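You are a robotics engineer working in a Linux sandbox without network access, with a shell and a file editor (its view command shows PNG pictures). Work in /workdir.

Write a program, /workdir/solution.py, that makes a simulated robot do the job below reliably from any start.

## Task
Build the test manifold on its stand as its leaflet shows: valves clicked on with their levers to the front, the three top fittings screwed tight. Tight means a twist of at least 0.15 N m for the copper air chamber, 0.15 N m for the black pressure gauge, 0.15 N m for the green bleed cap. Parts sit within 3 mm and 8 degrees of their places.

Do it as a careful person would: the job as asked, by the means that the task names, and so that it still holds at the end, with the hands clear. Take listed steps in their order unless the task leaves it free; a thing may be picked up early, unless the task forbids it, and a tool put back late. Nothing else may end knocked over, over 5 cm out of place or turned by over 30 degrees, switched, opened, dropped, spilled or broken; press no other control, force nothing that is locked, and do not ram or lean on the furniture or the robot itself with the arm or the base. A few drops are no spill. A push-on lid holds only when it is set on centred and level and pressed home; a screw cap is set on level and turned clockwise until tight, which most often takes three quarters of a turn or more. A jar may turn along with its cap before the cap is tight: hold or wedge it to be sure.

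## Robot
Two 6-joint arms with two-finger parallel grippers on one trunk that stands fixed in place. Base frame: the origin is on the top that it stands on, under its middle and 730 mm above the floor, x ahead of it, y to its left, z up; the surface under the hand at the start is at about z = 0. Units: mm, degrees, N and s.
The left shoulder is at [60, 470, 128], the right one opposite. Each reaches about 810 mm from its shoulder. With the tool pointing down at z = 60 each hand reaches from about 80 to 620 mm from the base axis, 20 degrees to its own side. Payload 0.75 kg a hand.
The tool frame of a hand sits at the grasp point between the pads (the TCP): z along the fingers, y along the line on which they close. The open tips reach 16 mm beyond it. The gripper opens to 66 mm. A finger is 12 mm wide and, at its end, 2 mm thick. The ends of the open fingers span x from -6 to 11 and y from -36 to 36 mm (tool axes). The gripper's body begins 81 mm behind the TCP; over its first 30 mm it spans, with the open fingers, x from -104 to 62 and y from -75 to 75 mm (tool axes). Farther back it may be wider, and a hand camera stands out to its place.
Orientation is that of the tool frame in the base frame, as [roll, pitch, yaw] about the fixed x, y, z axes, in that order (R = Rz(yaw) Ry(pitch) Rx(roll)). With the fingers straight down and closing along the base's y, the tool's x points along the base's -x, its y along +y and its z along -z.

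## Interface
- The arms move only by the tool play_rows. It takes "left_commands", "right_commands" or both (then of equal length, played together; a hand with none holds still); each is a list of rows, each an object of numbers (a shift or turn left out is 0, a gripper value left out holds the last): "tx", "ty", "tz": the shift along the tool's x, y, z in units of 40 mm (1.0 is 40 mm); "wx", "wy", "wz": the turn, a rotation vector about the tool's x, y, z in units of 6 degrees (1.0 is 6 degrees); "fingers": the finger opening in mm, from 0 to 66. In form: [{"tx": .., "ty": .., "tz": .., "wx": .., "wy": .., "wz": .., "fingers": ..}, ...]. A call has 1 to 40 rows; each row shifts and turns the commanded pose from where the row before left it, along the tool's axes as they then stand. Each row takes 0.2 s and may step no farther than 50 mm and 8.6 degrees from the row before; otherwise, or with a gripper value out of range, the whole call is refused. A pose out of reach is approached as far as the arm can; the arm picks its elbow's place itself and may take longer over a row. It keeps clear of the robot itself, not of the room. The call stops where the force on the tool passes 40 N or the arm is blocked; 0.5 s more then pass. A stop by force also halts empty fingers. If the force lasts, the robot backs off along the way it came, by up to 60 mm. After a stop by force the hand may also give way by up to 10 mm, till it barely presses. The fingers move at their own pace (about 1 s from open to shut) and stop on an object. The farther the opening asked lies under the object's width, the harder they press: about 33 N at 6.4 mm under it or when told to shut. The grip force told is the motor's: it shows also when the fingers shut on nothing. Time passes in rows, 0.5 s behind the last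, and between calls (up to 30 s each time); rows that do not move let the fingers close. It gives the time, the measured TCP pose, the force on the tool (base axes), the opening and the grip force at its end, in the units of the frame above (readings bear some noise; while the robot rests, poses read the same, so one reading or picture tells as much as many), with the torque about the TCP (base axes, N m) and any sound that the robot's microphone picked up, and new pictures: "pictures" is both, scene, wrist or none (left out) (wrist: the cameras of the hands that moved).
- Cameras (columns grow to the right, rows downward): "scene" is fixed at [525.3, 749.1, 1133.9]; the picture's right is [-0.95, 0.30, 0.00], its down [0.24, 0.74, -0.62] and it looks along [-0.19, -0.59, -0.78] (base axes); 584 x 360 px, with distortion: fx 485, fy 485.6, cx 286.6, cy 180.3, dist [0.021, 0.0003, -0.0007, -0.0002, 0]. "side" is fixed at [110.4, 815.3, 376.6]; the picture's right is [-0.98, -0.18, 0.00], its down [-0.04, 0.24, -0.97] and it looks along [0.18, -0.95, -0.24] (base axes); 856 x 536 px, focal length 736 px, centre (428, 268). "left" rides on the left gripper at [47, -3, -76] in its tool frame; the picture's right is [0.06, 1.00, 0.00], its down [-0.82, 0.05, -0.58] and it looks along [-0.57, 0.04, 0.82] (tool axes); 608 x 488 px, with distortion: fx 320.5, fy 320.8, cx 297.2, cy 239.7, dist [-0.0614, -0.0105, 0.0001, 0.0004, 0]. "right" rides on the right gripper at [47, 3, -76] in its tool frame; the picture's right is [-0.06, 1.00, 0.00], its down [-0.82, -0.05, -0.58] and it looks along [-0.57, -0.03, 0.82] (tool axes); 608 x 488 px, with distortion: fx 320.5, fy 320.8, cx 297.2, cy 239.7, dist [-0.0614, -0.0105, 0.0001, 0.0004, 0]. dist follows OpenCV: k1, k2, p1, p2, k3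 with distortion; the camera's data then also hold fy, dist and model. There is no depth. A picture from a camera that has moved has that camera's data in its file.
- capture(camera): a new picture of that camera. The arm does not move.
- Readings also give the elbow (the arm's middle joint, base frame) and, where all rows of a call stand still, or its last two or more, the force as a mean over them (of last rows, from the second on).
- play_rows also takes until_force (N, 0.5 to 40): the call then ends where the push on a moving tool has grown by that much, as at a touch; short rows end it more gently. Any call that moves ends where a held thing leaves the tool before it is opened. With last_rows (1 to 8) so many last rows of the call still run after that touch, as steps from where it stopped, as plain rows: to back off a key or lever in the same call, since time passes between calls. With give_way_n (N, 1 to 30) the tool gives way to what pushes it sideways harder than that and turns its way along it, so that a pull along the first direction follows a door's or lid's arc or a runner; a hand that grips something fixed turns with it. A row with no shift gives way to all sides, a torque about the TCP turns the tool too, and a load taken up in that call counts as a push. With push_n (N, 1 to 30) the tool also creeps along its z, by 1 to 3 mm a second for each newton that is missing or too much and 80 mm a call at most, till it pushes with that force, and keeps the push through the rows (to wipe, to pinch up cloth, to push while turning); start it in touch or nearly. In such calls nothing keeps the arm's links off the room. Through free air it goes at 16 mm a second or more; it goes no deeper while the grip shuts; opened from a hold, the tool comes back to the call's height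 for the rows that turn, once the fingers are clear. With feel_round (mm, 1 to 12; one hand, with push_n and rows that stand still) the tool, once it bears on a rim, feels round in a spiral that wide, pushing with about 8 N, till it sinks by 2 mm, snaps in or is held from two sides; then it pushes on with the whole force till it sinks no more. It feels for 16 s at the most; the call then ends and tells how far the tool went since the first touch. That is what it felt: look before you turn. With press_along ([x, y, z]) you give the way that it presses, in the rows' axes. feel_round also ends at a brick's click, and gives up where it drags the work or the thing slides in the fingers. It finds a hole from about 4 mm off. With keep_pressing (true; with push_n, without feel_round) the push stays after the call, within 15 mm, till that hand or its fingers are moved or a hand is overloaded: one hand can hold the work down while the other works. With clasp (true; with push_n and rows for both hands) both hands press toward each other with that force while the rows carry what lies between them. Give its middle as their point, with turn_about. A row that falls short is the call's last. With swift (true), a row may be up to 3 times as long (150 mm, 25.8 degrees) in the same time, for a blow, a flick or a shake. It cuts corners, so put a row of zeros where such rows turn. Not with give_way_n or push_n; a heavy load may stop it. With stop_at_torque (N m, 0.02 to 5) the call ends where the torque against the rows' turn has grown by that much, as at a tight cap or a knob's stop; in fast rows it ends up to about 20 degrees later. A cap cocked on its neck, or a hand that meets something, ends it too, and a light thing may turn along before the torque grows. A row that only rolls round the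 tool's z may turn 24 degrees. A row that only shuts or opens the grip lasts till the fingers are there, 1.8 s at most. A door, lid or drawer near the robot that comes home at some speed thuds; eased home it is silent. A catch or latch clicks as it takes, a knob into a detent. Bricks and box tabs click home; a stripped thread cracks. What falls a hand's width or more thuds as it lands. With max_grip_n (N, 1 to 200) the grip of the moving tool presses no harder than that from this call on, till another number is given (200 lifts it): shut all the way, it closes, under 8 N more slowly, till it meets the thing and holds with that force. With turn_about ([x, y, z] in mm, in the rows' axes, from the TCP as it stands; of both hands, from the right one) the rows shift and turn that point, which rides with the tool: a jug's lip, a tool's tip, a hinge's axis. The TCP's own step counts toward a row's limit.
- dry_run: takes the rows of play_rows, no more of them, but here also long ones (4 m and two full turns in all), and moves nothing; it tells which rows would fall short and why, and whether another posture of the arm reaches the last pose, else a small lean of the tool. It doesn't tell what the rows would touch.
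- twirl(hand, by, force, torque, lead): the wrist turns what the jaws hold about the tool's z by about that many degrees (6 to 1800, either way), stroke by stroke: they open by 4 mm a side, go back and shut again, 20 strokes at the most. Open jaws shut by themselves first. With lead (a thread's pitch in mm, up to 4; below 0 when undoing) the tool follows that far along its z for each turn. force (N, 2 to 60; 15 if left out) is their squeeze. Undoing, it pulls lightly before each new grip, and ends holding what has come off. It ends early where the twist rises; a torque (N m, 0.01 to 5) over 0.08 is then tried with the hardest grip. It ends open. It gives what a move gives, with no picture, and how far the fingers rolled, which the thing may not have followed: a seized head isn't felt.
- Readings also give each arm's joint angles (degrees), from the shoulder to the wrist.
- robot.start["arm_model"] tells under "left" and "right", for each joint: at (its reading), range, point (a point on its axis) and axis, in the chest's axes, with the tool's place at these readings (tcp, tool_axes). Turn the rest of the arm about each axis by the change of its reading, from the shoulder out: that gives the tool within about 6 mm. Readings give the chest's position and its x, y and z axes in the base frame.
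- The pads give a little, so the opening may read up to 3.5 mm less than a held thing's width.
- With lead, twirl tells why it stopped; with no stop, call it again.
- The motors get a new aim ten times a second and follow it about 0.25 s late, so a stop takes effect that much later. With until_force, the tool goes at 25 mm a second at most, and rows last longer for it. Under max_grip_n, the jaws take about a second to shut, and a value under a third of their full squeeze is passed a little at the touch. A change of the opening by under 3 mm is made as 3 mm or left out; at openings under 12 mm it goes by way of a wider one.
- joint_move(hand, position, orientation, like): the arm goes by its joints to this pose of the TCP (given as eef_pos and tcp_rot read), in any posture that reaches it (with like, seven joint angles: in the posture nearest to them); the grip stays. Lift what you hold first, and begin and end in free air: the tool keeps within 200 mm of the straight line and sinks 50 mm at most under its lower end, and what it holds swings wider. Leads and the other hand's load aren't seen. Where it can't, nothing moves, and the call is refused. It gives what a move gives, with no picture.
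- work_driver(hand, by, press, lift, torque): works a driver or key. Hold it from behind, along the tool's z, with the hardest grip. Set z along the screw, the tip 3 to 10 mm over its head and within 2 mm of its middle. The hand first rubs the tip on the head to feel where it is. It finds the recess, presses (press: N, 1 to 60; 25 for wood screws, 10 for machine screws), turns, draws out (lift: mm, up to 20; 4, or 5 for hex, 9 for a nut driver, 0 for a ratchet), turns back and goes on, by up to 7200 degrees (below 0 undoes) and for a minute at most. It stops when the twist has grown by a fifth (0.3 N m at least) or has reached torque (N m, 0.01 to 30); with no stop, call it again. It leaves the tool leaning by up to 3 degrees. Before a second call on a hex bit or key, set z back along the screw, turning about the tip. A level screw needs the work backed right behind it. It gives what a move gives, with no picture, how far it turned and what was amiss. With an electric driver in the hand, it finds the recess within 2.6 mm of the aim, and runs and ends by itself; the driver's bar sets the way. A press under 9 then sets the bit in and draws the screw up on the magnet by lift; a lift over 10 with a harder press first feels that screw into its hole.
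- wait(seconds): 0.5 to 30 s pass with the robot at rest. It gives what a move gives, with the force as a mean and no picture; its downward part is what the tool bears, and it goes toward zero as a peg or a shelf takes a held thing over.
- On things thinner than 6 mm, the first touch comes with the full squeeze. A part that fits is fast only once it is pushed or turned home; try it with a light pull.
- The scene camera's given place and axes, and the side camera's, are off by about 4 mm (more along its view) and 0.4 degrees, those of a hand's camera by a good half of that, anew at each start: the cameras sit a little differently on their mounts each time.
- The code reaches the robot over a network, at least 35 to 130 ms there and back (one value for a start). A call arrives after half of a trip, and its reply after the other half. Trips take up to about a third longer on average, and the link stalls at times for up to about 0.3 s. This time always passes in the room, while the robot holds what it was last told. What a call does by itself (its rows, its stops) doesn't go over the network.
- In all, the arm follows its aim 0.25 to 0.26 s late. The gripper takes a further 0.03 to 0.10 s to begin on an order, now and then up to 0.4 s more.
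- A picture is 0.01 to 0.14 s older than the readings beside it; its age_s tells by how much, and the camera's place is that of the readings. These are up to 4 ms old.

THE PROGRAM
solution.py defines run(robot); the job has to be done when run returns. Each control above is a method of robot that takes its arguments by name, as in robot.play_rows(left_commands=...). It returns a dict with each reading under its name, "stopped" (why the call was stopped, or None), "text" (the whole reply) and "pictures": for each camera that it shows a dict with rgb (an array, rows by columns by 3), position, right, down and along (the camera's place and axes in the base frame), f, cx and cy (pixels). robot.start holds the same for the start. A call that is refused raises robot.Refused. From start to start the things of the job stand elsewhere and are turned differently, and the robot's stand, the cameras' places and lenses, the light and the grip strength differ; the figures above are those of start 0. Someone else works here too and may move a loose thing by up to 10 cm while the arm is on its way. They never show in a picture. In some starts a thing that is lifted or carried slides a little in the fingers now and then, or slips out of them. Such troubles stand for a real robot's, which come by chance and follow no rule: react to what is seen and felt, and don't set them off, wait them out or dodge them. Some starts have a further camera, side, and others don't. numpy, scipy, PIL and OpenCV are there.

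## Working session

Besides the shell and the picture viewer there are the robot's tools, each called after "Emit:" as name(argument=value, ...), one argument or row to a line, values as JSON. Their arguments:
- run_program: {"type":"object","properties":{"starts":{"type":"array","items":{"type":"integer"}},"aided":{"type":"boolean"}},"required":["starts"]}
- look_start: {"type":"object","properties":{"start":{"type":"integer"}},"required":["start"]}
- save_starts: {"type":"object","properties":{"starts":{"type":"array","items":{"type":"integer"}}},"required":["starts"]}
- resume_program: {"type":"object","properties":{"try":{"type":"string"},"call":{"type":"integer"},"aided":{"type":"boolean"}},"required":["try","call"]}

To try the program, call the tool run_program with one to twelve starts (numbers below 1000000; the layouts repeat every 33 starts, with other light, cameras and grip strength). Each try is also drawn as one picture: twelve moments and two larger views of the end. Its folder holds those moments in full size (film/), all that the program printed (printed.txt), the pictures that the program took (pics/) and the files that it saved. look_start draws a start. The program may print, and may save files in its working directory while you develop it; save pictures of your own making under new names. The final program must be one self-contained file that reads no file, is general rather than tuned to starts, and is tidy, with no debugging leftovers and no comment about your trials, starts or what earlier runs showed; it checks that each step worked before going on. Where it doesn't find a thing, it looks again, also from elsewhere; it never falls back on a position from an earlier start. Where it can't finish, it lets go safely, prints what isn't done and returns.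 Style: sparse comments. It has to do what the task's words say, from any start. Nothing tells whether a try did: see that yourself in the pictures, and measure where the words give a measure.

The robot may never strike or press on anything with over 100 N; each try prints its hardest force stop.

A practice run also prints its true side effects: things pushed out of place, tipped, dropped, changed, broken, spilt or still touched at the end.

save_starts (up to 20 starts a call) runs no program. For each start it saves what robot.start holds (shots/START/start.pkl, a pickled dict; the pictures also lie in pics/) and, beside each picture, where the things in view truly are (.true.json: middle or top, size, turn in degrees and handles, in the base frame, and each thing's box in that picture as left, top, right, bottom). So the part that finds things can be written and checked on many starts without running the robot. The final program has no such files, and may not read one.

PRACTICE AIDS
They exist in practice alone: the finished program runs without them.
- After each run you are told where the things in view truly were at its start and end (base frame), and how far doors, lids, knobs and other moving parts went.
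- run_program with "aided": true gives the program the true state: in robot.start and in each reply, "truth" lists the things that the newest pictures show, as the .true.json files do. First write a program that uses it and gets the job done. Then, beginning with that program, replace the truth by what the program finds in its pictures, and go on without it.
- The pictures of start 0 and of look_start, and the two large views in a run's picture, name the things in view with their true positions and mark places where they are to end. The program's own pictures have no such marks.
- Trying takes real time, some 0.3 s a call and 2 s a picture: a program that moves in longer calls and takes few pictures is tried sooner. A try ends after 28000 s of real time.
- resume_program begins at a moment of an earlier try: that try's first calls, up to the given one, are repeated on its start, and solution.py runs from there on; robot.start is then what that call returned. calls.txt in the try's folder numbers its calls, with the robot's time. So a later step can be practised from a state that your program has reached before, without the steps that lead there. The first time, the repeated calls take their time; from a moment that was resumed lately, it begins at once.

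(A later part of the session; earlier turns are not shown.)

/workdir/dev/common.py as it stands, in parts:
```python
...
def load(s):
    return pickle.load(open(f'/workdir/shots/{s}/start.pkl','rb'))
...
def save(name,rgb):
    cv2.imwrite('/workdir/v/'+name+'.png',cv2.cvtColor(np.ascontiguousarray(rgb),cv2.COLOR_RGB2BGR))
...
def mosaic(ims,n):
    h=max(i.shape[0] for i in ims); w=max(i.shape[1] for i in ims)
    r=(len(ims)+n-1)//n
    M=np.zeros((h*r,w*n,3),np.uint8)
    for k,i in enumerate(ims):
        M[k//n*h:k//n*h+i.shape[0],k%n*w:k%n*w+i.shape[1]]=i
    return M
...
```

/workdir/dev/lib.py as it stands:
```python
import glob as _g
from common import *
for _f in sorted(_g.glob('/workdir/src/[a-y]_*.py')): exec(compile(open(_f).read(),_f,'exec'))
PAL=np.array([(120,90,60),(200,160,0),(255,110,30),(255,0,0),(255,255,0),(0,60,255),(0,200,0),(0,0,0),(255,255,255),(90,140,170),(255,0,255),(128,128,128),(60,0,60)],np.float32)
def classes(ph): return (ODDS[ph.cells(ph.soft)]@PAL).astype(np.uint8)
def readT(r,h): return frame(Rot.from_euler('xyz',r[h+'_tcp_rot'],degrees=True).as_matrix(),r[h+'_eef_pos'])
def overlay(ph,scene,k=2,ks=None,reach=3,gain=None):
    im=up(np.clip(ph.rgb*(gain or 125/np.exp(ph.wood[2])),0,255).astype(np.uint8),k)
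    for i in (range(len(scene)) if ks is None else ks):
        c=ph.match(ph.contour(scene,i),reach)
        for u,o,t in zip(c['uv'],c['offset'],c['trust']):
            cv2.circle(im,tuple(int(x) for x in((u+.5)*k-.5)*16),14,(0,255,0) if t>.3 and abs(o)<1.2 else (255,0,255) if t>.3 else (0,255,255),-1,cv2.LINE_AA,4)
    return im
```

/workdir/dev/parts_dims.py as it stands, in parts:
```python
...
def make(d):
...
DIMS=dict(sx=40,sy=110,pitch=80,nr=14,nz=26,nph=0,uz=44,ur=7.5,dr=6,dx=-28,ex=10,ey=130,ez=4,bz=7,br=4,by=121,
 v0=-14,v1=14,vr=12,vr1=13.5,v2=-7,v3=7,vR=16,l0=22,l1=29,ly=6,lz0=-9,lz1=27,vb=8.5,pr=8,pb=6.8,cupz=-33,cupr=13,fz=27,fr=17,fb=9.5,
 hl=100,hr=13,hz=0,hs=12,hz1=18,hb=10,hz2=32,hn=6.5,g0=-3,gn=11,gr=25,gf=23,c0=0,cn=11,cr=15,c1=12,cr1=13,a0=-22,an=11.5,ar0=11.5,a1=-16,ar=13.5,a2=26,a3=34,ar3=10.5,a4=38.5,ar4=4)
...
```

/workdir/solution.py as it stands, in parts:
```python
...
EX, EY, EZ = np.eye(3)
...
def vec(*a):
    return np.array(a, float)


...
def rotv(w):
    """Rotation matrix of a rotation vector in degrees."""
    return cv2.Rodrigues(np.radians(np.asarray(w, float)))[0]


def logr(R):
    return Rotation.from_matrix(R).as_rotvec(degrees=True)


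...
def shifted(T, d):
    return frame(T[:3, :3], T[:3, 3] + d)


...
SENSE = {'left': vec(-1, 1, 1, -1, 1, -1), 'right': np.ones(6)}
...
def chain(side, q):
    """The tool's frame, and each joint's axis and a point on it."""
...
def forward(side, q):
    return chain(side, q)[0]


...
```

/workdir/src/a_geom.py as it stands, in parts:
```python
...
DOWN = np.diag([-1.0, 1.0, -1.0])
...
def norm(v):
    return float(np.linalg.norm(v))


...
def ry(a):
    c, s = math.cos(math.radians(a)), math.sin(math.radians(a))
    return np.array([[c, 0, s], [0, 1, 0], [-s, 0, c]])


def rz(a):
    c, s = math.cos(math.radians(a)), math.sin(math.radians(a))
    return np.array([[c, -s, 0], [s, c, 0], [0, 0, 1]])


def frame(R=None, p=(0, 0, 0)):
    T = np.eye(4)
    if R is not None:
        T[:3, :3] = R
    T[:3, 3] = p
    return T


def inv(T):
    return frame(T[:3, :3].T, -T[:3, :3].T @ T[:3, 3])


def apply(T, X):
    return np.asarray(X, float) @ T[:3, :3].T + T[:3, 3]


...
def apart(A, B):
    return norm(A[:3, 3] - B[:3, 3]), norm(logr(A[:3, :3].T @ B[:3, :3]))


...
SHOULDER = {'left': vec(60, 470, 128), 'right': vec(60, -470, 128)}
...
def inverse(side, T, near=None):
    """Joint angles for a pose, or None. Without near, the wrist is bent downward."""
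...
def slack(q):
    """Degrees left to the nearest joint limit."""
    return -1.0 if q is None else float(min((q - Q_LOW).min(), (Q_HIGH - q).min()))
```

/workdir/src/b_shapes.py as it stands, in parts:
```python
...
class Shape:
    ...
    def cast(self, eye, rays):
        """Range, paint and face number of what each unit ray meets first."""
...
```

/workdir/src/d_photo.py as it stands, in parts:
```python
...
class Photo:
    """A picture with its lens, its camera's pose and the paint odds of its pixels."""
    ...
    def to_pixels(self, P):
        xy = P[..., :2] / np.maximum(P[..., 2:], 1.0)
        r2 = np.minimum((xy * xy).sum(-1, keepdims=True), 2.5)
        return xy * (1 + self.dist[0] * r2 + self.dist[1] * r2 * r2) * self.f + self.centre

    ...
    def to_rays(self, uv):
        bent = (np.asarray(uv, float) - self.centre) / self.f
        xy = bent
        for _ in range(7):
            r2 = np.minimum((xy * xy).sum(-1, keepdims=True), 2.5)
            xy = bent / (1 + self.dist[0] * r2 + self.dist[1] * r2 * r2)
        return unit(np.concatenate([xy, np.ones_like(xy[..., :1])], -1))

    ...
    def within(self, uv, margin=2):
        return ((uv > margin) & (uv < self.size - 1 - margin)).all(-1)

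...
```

```bash
cd /workdir/dev; cat > t.py <<'EOF'
from lib import *
L=pickle.load(open('../runs/008_start10/log.pkl','rb'));h='right'
t=[l for l in L if l[0]=='jm'][1][2]['text'];print(t[:200])
for tag,c,r in L:
    if tag=='rand':
        q=inverse(h,readT(r,h));qc=inverse(h,c)
        print(qc.round(0),apart(c,readT(r,h))[0].__round__(1),[l[:170] for l in r['text'].split('\n') if 'reach' in l or 'stop' in l or 'clear' in l])
EOF
python t.py; sed -n 8,14p ../runs/008_start10/calls.txt | cut -c1-400; tail -3 ../runs/008_start10/calls.txt | cut -c1-300
```

```text
time: 106.5
left_eef_pos: [339.8, 470.2, 275.0]
left_tcp_rot: [179.8, -1.0, -179.9]
left_ft_force: [0.3, 0.3, 0.9]
left_ft_torque: [-0.01, 0.0, 0.01]
left_finger_gap: 66.0
left_finger_force: 0.1
left_
[ 47.  18. 105. -46. 115.  61.] 2.4 []
[ 29.  14.  93. -25. 117.  46.] 9.4 []
[ 16. -27.  97. -21.  74.  12.] 6.2 []
[ 14. -51.  95. -18.  75. -13.] 8.3 []
[ 29. -28. 103. -47. 101. -38.] 0.6 []
[ 51. -55. 126. -47.  57. -54.] 1.7 []
[ 52. -48. 101. -86.  64. -77.] 8.8 []
[ 58. -29.  60. -77. 107. -92.] 1.5 []
[-125.   -7.   25.  115.   90.  -61.] 2.2 []
[-119.  -26.   41.   99.   59.  -57.] 5.7 []
[ 62.   7.  42. -84.  87. -72.] 5.0 []
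[  47.    3.   30. -108.   92.  -87.] 15.4 []
[ 83.   3.  38. -75.  81. -15.] 9.8 []
[ 67. -18.  29. -79.  32. -16.] 6.6 []
[-145.  -15.   34.  141.   51.  -81.] 2.5 []
[-159.    7.   34.   82.   80.  -61.] 6.3 []
[-138.   -2.   55.   45.  100.  -85.] 10.3 ['right hand out of reach, approached as far as the arm can: row 7 (row 7: joint 5 at its end (1 is at the shoulder); short by 7.0 mm and 2.0 degrees)']
[-121.   24.   36.   43.  102.  -26.] 11.7 []
[-137.   37.   39.   97.  102.   24.] 11.7 []
[-120.   56.   36.   88.   95.  -61.] 196.3 ["right hand out of reach, approached as far as the arm can: row 3 (row 3: the arm would meet the robot's body; short by 20.0 mm and 6.0 degrees)"]
[-124.   58.   31.  109.  106.  -78.] 172.0 ['right hand out of reach, approached as far as the arm can: row 5 (row 5: the arm is stretched; short by 12.0 mm and 3.0 degrees)']
[-101.   51.   32.   92.   78.  -88.] 363.6 ['right hand out of reach, approached as far as the arm can: row 1 (row 1: the arm is stretched; short by 21.0 mm and 1.0 degrees)']
[-146.   20.   29.  103.  102. -105.] 279.1 ['right hand out of reach, approached as far as the arm can: row 1 (row 1: the arm is stretched; short by 41.0 mm and 4.0 degrees)']
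[-158.   11.   46.  108.  117.  -75.] 321.1 ['right hand out of reach, approached as far as the arm can: row 1 (row 1: the arm is stretched; short by 9.0 mm and 4.0 degrees)']
8 8.2 s play_rows
9 9.0 s play_rows
10 9.8 s play_rows
11 10.6 s play_rows
12 11.5 s play_rows
13 12.3 s play_rows
14 13.1 s play_rows
107 131.6 s play_rows
108 132.4 s play_rows
109 133.4 s play_rows
```

```bash
cd /workdir/dev
cat > t.py <<'EOF'
from lib import *
save('a',mosaic([load(s)['pictures'][h]['rgb'] for s in (0,22) for h in ('left','right')],2))
EOF
python t.py
```

```text
(no output)
```

View /workdir/v/a.png

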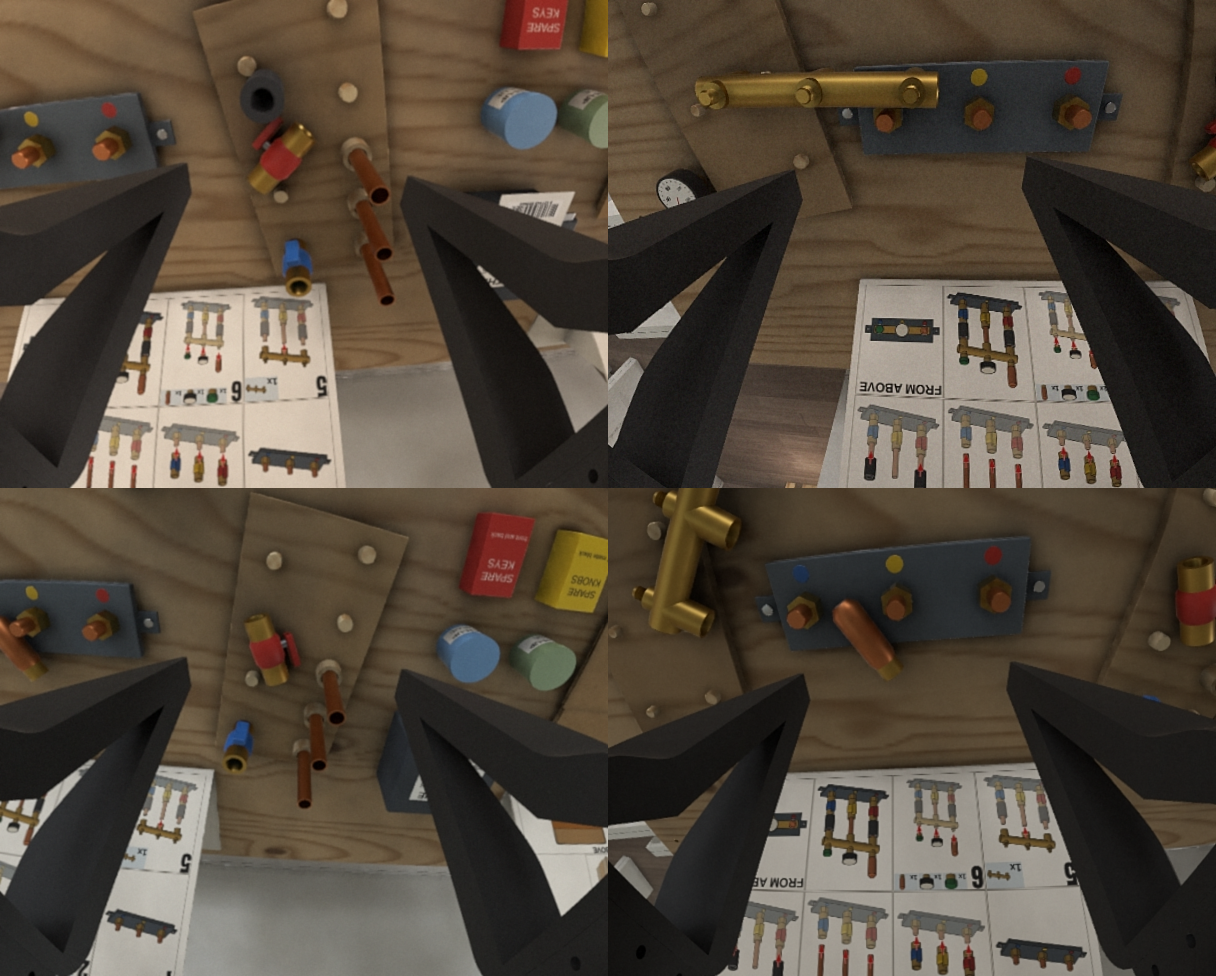

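```bash
cd /workdir/dev; cat > survey_design.py <<'EOF'
from lib import *
st=load(0);ph=Photo(st['pictures']['right'])
M={h:inv(readT(st,h))@Photo(st['pictures'][h]).told for h in SHOULDER}
for h in M: print(h,M[h].round(3))
from parts_dims import make,DIMS
S=make(DIMS);ph.pose=M['right']
I,J=np.meshgrid(np.arange(0,608,4),np.arange(0,488,4));uv=np.stack([I,J],-1).reshape(-1,2)
free=(ph.cast([(S['f%d'%s],frame(None,(0,33*s,0))) for s in(1,-1)],ph.to_rays(uv))[3]<0).reshape(I.shape).astype(np.uint8)
free=cv2.erode(np.pad(free,1),np.ones((11,11),np.uint8))[1:-1,1:-1]
G=np.array([(x,y,25) for x in range(40,601,20) for y in range(-560,321,20)],float)
G=G[~((G[:,0]>560)&(np.abs(G[:,1]+15)<230))&(np.hypot(G[:,0]-60,np.abs(G[:,1])-470)>110)]
def pose(x,y,z,yaw,tilt): return frame(rz(yaw)@ry(-tilt)@DOWN,(x,y,z))
def cover(h,p):
    ph.pose=pose(*p)@M[h];P=apply(inv(ph.pose),G);u=ph.to_pixels(P);ok=ph.within(u,4)&(P[:,2]>50)
    i=np.clip((u/4).astype(int),0,[151,121]);d=G-ph.pose[:3,3];r=np.linalg.norm(d,axis=1)
    return (ok*free[i[:,1],i[:,0]]*np.clip((520-P[:,2])/150,0,1)*np.clip((-d[:,2]/r-.5)/.15,0,1)),d/r[:,None]
C=[]
for h in SHOULDER:
    s=1 if h=='left' else -1
    for p in itertools.product(range(150,451,50),range(-450,451,50),(240,),range(-150,151,30),(-15,0,15)):
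        q=inverse(h,pose(*p))
        if slack(q)<12 or q[4]<30 or q[2]<40 or abs(q[3])>60 or abs(q[5])>130 or abs(q[0])>100 or p[1]*s<0 or math.hypot(p[0]-60,p[1]-470*s)<220 or math.hypot(p[0]+20,p[1])<220: continue
        C.append((h,p,*cover(h,p)))
print(len(C))
def value(sel):
    W=np.array([c[2] for c in sel]);D=np.array([c[3] for c in sel]);n=W.sum(0)
    mean=(W[...,None]*D).sum(0)/np.maximum(n,1e-6)[:,None];spread=np.sqrt(np.maximum(0,1-(mean**2).sum(1)))*(n>0)
    return (np.minimum(n,1)*2+np.minimum(n,2)+.3*np.minimum(n,3)+3*np.minimum(spread,.3)).mean(),n
sel=[]
for k in range(14):
    sel.append(max(C,key=lambda c:value(sel+[c])[0]));n=value(sel)[1];print(k,sel[-1][:2],(n>.9).mean().round(2),(n>1.8).mean().round(2))
sel=sel[:12]
for it in range(2):
  for k in range(12):
    sel[k]=max(C,key=lambda c:value(sel[:k]+sel[k+1:]+[c])[0])
n=value(sel)[1];print((n>.9).mean().round(2),(n>1.8).mean().round(2))
for c in sorted(sel,key=lambda c:c[:2]): print(c[:2],inverse(c[0],pose(*c[1])).round(0))
print(G[n<1.2][:,:2].tolist())
EOF
time python survey_design.py
```

```text
left [[  0.06  -0.82  -0.57  46.61]
 [  1.     0.05   0.04  -3.32]
 [  0.    -0.57   0.82 -74.63]
 [  0.     0.     0.     1.  ]]
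right [[ -0.06  -0.82  -0.57  46.14]
 [  1.    -0.05  -0.03   2.96]
 [ -0.    -0.57   0.82 -76.73]
 [  0.     0.     0.     1.  ]]
2326
0 ('left', (300, 200, 240, -90, -15)) 0.26 0.0
1 ('right', (350, -450, 240, 90, -15)) 0.57 0.0
2 ('left', (200, 50, 240, 0, -15)) 0.68 0.15
3 ('right', (250, -350, 240, 30, -15)) 0.79 0.32
4 ('left', (150, 150, 240, 0, -15)) 0.85 0.46
5 ('right', (350, -200, 240, -60, -15)) 0.89 0.59
6 ('right', (300, -450, 240, 120, -15)) 0.91 0.68
7 ('left', (350, 200, 240, -150, -15)) 0.92 0.75
8 ('right', (150, -250, 240, 30, -15)) 0.94 0.79
9 ('left', (450, 350, 240, -60, -15)) 0.97 0.84
10 ('right', (450, -450, 240, 60, -15)) 0.98 0.89
11 ('left', (150, 250, 240, -120, -15)) 0.99 0.92
12 ('right', (200, -300, 240, -60, -15)) 1.0 0.93
13 ('right', (150, -150, 240, 0, -15)) 1.0 0.94
1.0 0.93
('left', (150, 150, 240, 0, -15)) [-66.  -2.  91. -14.  97. -67.]
('left', (250, 50, 240, 0, -15)) [-60.  28.  49. -14. 110. -64.]
('left', (300, 250, 240, -90, -15)) [-49.   1.  88.  10. 102.  43.]
('left', (350, 200, 240, -150, -15)) [-50.   5.  83.  15.  90. 100.]
('left', (450, 350, 240, -60, -15)) [-22.  18.  65.  10. 109.  41.]
('right', (150, -250, 240, 30, -15)) [ 61. -15. 105.   8. 103.  32.]
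('right', (200, -100, 240, 120, -15)) [ 75.  14.  70. -11. 106. -47.]
('right', (250, -350, 240, 30, -15)) [ 32. -16. 106.   0. 105.   2.]
('right', (250, -350, 240, 150, -15)) [  45.  -29.  116.  -14.   89. -105.]
('right', (350, -450, 240, 90, -15)) [ 14. -11. 102. -15.  93. -77.]
('right', (350, -250, 240, -60, -15)) [29.  0. 89. 15. 91. 89.]
('right', (450, -450, 240, 60, -15)) [  9.  12.  73. -12. 104. -53.]
[[40.0, -360.0], [40.0, -340.0], [40.0, -320.0], [40.0, 180.0], [40.0, 300.0], [40.0, 320.0], [60.0, -340.0], [60.0, -320.0], [80.0, -360.0], [80.0, -120.0], [80.0, -100.0], [140.0, -560.0], [160.0, -560.0], [160.0, -420.0], [180.0, -560.0], [200.0, -560.0], [220.0, -560.0], [260.0, -560.0], [280.0, -560.0], [300.0, -560.0], [320.0, -560.0], [560.0, -440.0], [580.0, -420.0], [580.0, 320.0], [600.0, -420.0], [600.0, -380.0], [600.0, 300.0], [600.0, 320.0]]
real	0m11.692s
user	0m11.633s
sys	0m0.109s
```

```bash
cd /workdir; cat > src/e_arm.py <<'EOF'

# ---------------------------------------------------------------- arms

FRICTION = vec(0.25, 0.45, 0.38, 0.1, 0.08, 0.25)
STIFFNESS = vec(0.75, 6.0, 6.0, 1.5, 1.5, 0.3)


def sag(side, q):
    """How far each joint's aim has to lie from it to carry the arm's weight."""
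    T, axes, points = chain(side, q)
    links = ((0.8, (points[1] + points[2]) / 2, 2), (0.7, (points[2] + points[3]) / 2, 4),
             (0.8, apply(T, (-10, 0, -110)), 6))
    torque = np.zeros(6)
    for mass, middle, joints in links:
        torque[:joints] += (np.cross(middle - points, 0.00981 * mass * EZ) * axes).sum(1)[:joints]
    return torque / STIFFNESS


class Arm:
    """One arm: its readings, its estimated errors and the aim that its motors have."""

    def __init__(self, robot, side):
        self.robot, self.side = robot, side
        self.offsets, self.base = np.zeros(6), np.zeros(3)
        self.mount, self.wobble = np.eye(4), np.zeros(6)
        self.read(robot.start)
        self.lag = np.zeros(6)
        self.aim = self.q + sag(side, self.q)

    def read(self, reply):
        side = self.side
        R = Rotation.from_euler('xyz', reply[side + '_tcp_rot'], degrees=True).as_matrix()
        told = np.delete(reply[side + '_joint angles'], 2) * SENSE[side]
        q = inverse(side, frame(R, reply[side + '_eef_pos']), told)
        self.q = told if q is None or np.abs(q - told).max() > 1 else q
        self.gap, self.grip = reply[side + '_finger_gap'], reply[side + '_finger_force']
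        self.force = np.array(reply.get(side + '_mean force', reply[side + '_ft_force']), float)
        self.torque = np.array(reply[side + '_ft_torque'], float)

    def pose_at(self, q):
        T = shifted(forward(self.side, q + self.offsets), self.base)
        return frame(rotv(self.wobble[3:]) @ T[:3, :3], T[:3, 3] + self.wobble[:3])

    @property
    def pose(self):
        return self.pose_at(self.q)

    def joints_for(self, T):
        T = frame(rotv(-self.wobble[3:]) @ T[:3, :3], T[:3, 3] - self.wobble[:3] - self.base)
        q = inverse(self.side, T)
        return None if q is None else q - self.offsets

    def rows_to(self, aims, step):
        rows, last = [], self.aim
        for aim in aims:
            for n in itertools.count(1):
                poses = [forward(self.side, last + (aim - last) * s) for s in np.linspace(0, 1, n + 1)]
                steps = [inv(a) @ b for a, b in zip(poses, poses[1:])]
                values = [np.r_[D[:3, 3] / 40, logr(D[:3, :3]) / 6] for D in steps]
                if all(norm(v[:3]) * 40 <= step and norm(v[3:]) * 6 <= 8.3 for v in values):
                    break
            rows += [dict(zip(('tx', 'ty', 'tz', 'wx', 'wy', 'wz'), map(float, v))) for v in values]
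            last = aim
        return rows

    def play(self, path, fingers=None, step=45, rest=0, picture=False, **options):
        """Takes the joints through the path, with aims that make up for weight and friction."""
        aims, last, first = [], self.q, self.q
        for q in path:
            self.lag = self.lag + (FRICTION * np.sign(q - last) - self.lag) * np.minimum(1, np.abs(q - last) / 0.12)
            aims.append(q + sag(self.side, q) + self.lag)
            last = q
        rows = self.rows_to(aims, step) + [{} for _ in range(rest)]
        if fingers is not None:
            rows[0]['fingers'] = float(fingers)
        for k in range(0, len(rows), 40):
            shown = 'wrist' if picture and k + 40 >= len(rows) else 'none'
            reply = self.robot.play_rows(**{self.side + '_commands': rows[k:k + 40]}, pictures=shown, **options)
        self.read(reply)
        self.aim = aims[-1] if aims else self.aim
        return reply
EOF
cat > dev/exp_survey.py <<'EOF'
import pickle
SURVEY = {
    'right': [(310, -145, 260, 0, 0), (350, -250, 240, -60, -15), (150, -250, 240, 30, -15), (200, -100, 240, 120, -15),
              (330, -250, 230, 90, 0), (250, -350, 240, 150, -15), (350, -450, 240, 90, -15), (450, -450, 240, 60, -15), (250, -350, 240, 30, -15), (300, -450, 260, 0, 0)],
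    'left': [(280, 0, 240, -75, 15), (250, 50, 240, 0, -15), (150, 150, 240, 0, -15), (300, 250, 240, -90, -15),
             (350, 200, 240, -150, -15), (380, 50, 230, -120, 15), (450, 350, 240, -60, -15), (330, 200, 260, 0, 0)]}
def run(robot):
    log=[]
    arms={s:Arm(robot,s) for s in SHOULDER}
    for s in ('right','left'):
        a=arms[s]
        P=[frame(rz(yaw)@ry(-tilt)@DOWN,(x,y,z)) for x,y,z,yaw,tilt in SURVEY[s]]
        r=robot.joint_move(hand=s,position=list(map(float,r[s+'_eef_pos'] if s=='left' else robot.start[s+'_eef_pos'])),orientation=[180,0,180],like=list(robot.start[s+'_joint angles']))
        a.aim=inverse(s,frame(DOWN,last[s+'_eef_pos'] if s=='left' else robot.start[s+'_eef_pos']));a.read(r)
        for T in P:
            q0=a.q;r=a.play([a.joints_for(T)],rest=1,picture=True);last=r
            if r['stopped'] or 'reach' in r['text']: print(r['text'])
            log.append((s,q0,a.aim,r))
    pickle.dump((robot.start,log),open('log.pkl','wb'))
EOF
cat src/[a-e]_*.py dev/exp_survey.py > solution.py; cd dev; python - <<'EOF'
from lib import *
exec(open('exp_survey.py').read())
for s in SURVEY:
    for x,y,z,yaw,tilt in SURVEY[s]: print(s,inverse(s,frame(rz(yaw)@ry(-tilt)@DOWN,(x,y,z))))
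EOF
```

```text
right [52.43 10.64 70.16  0.   99.2  52.43]
right [29.02  0.33 88.65 15.   91.24 89.32]
right [ 61.27 -14.9  104.94   7.92 102.74  32.15]
right [ 74.61  14.27  70.2  -11.04 105.9  -47.45]
right [ 39.17  -2.14  92.17   0.    89.96 -50.83]
right [  45.13  -29.09  116.43  -14.49   88.76 -105.05]
right [ 13.89 -11.45 101.62 -14.58  93.41 -76.53]
right [  8.85  12.27  73.05 -11.98 103.92 -53.1 ]
right [ 31.85 -15.64 105.63   0.5  105.     1.92]
right [  4.76 -22.06 106.05   0.    96.01   4.76]
left [-63.81  23.18  56.72  -2.89  85.38  11.05]
left [-60.08  27.71  49.37 -13.81 109.99 -64.02]
left [-66.11  -1.81  91.19 -13.78  96.62 -66.99]
left [-48.55   0.59  88.34  10.1  102.24  42.63]
left [-50.35   4.81  83.08  14.78  89.55  99.87]
left [-47.33  35.51  37.96 -14.61 101.59  69.1 ]
left [-21.62  18.1   64.56   9.78 108.94  40.62]
left [-45.     4.77  78.     0.    97.24 -45.  ]
```

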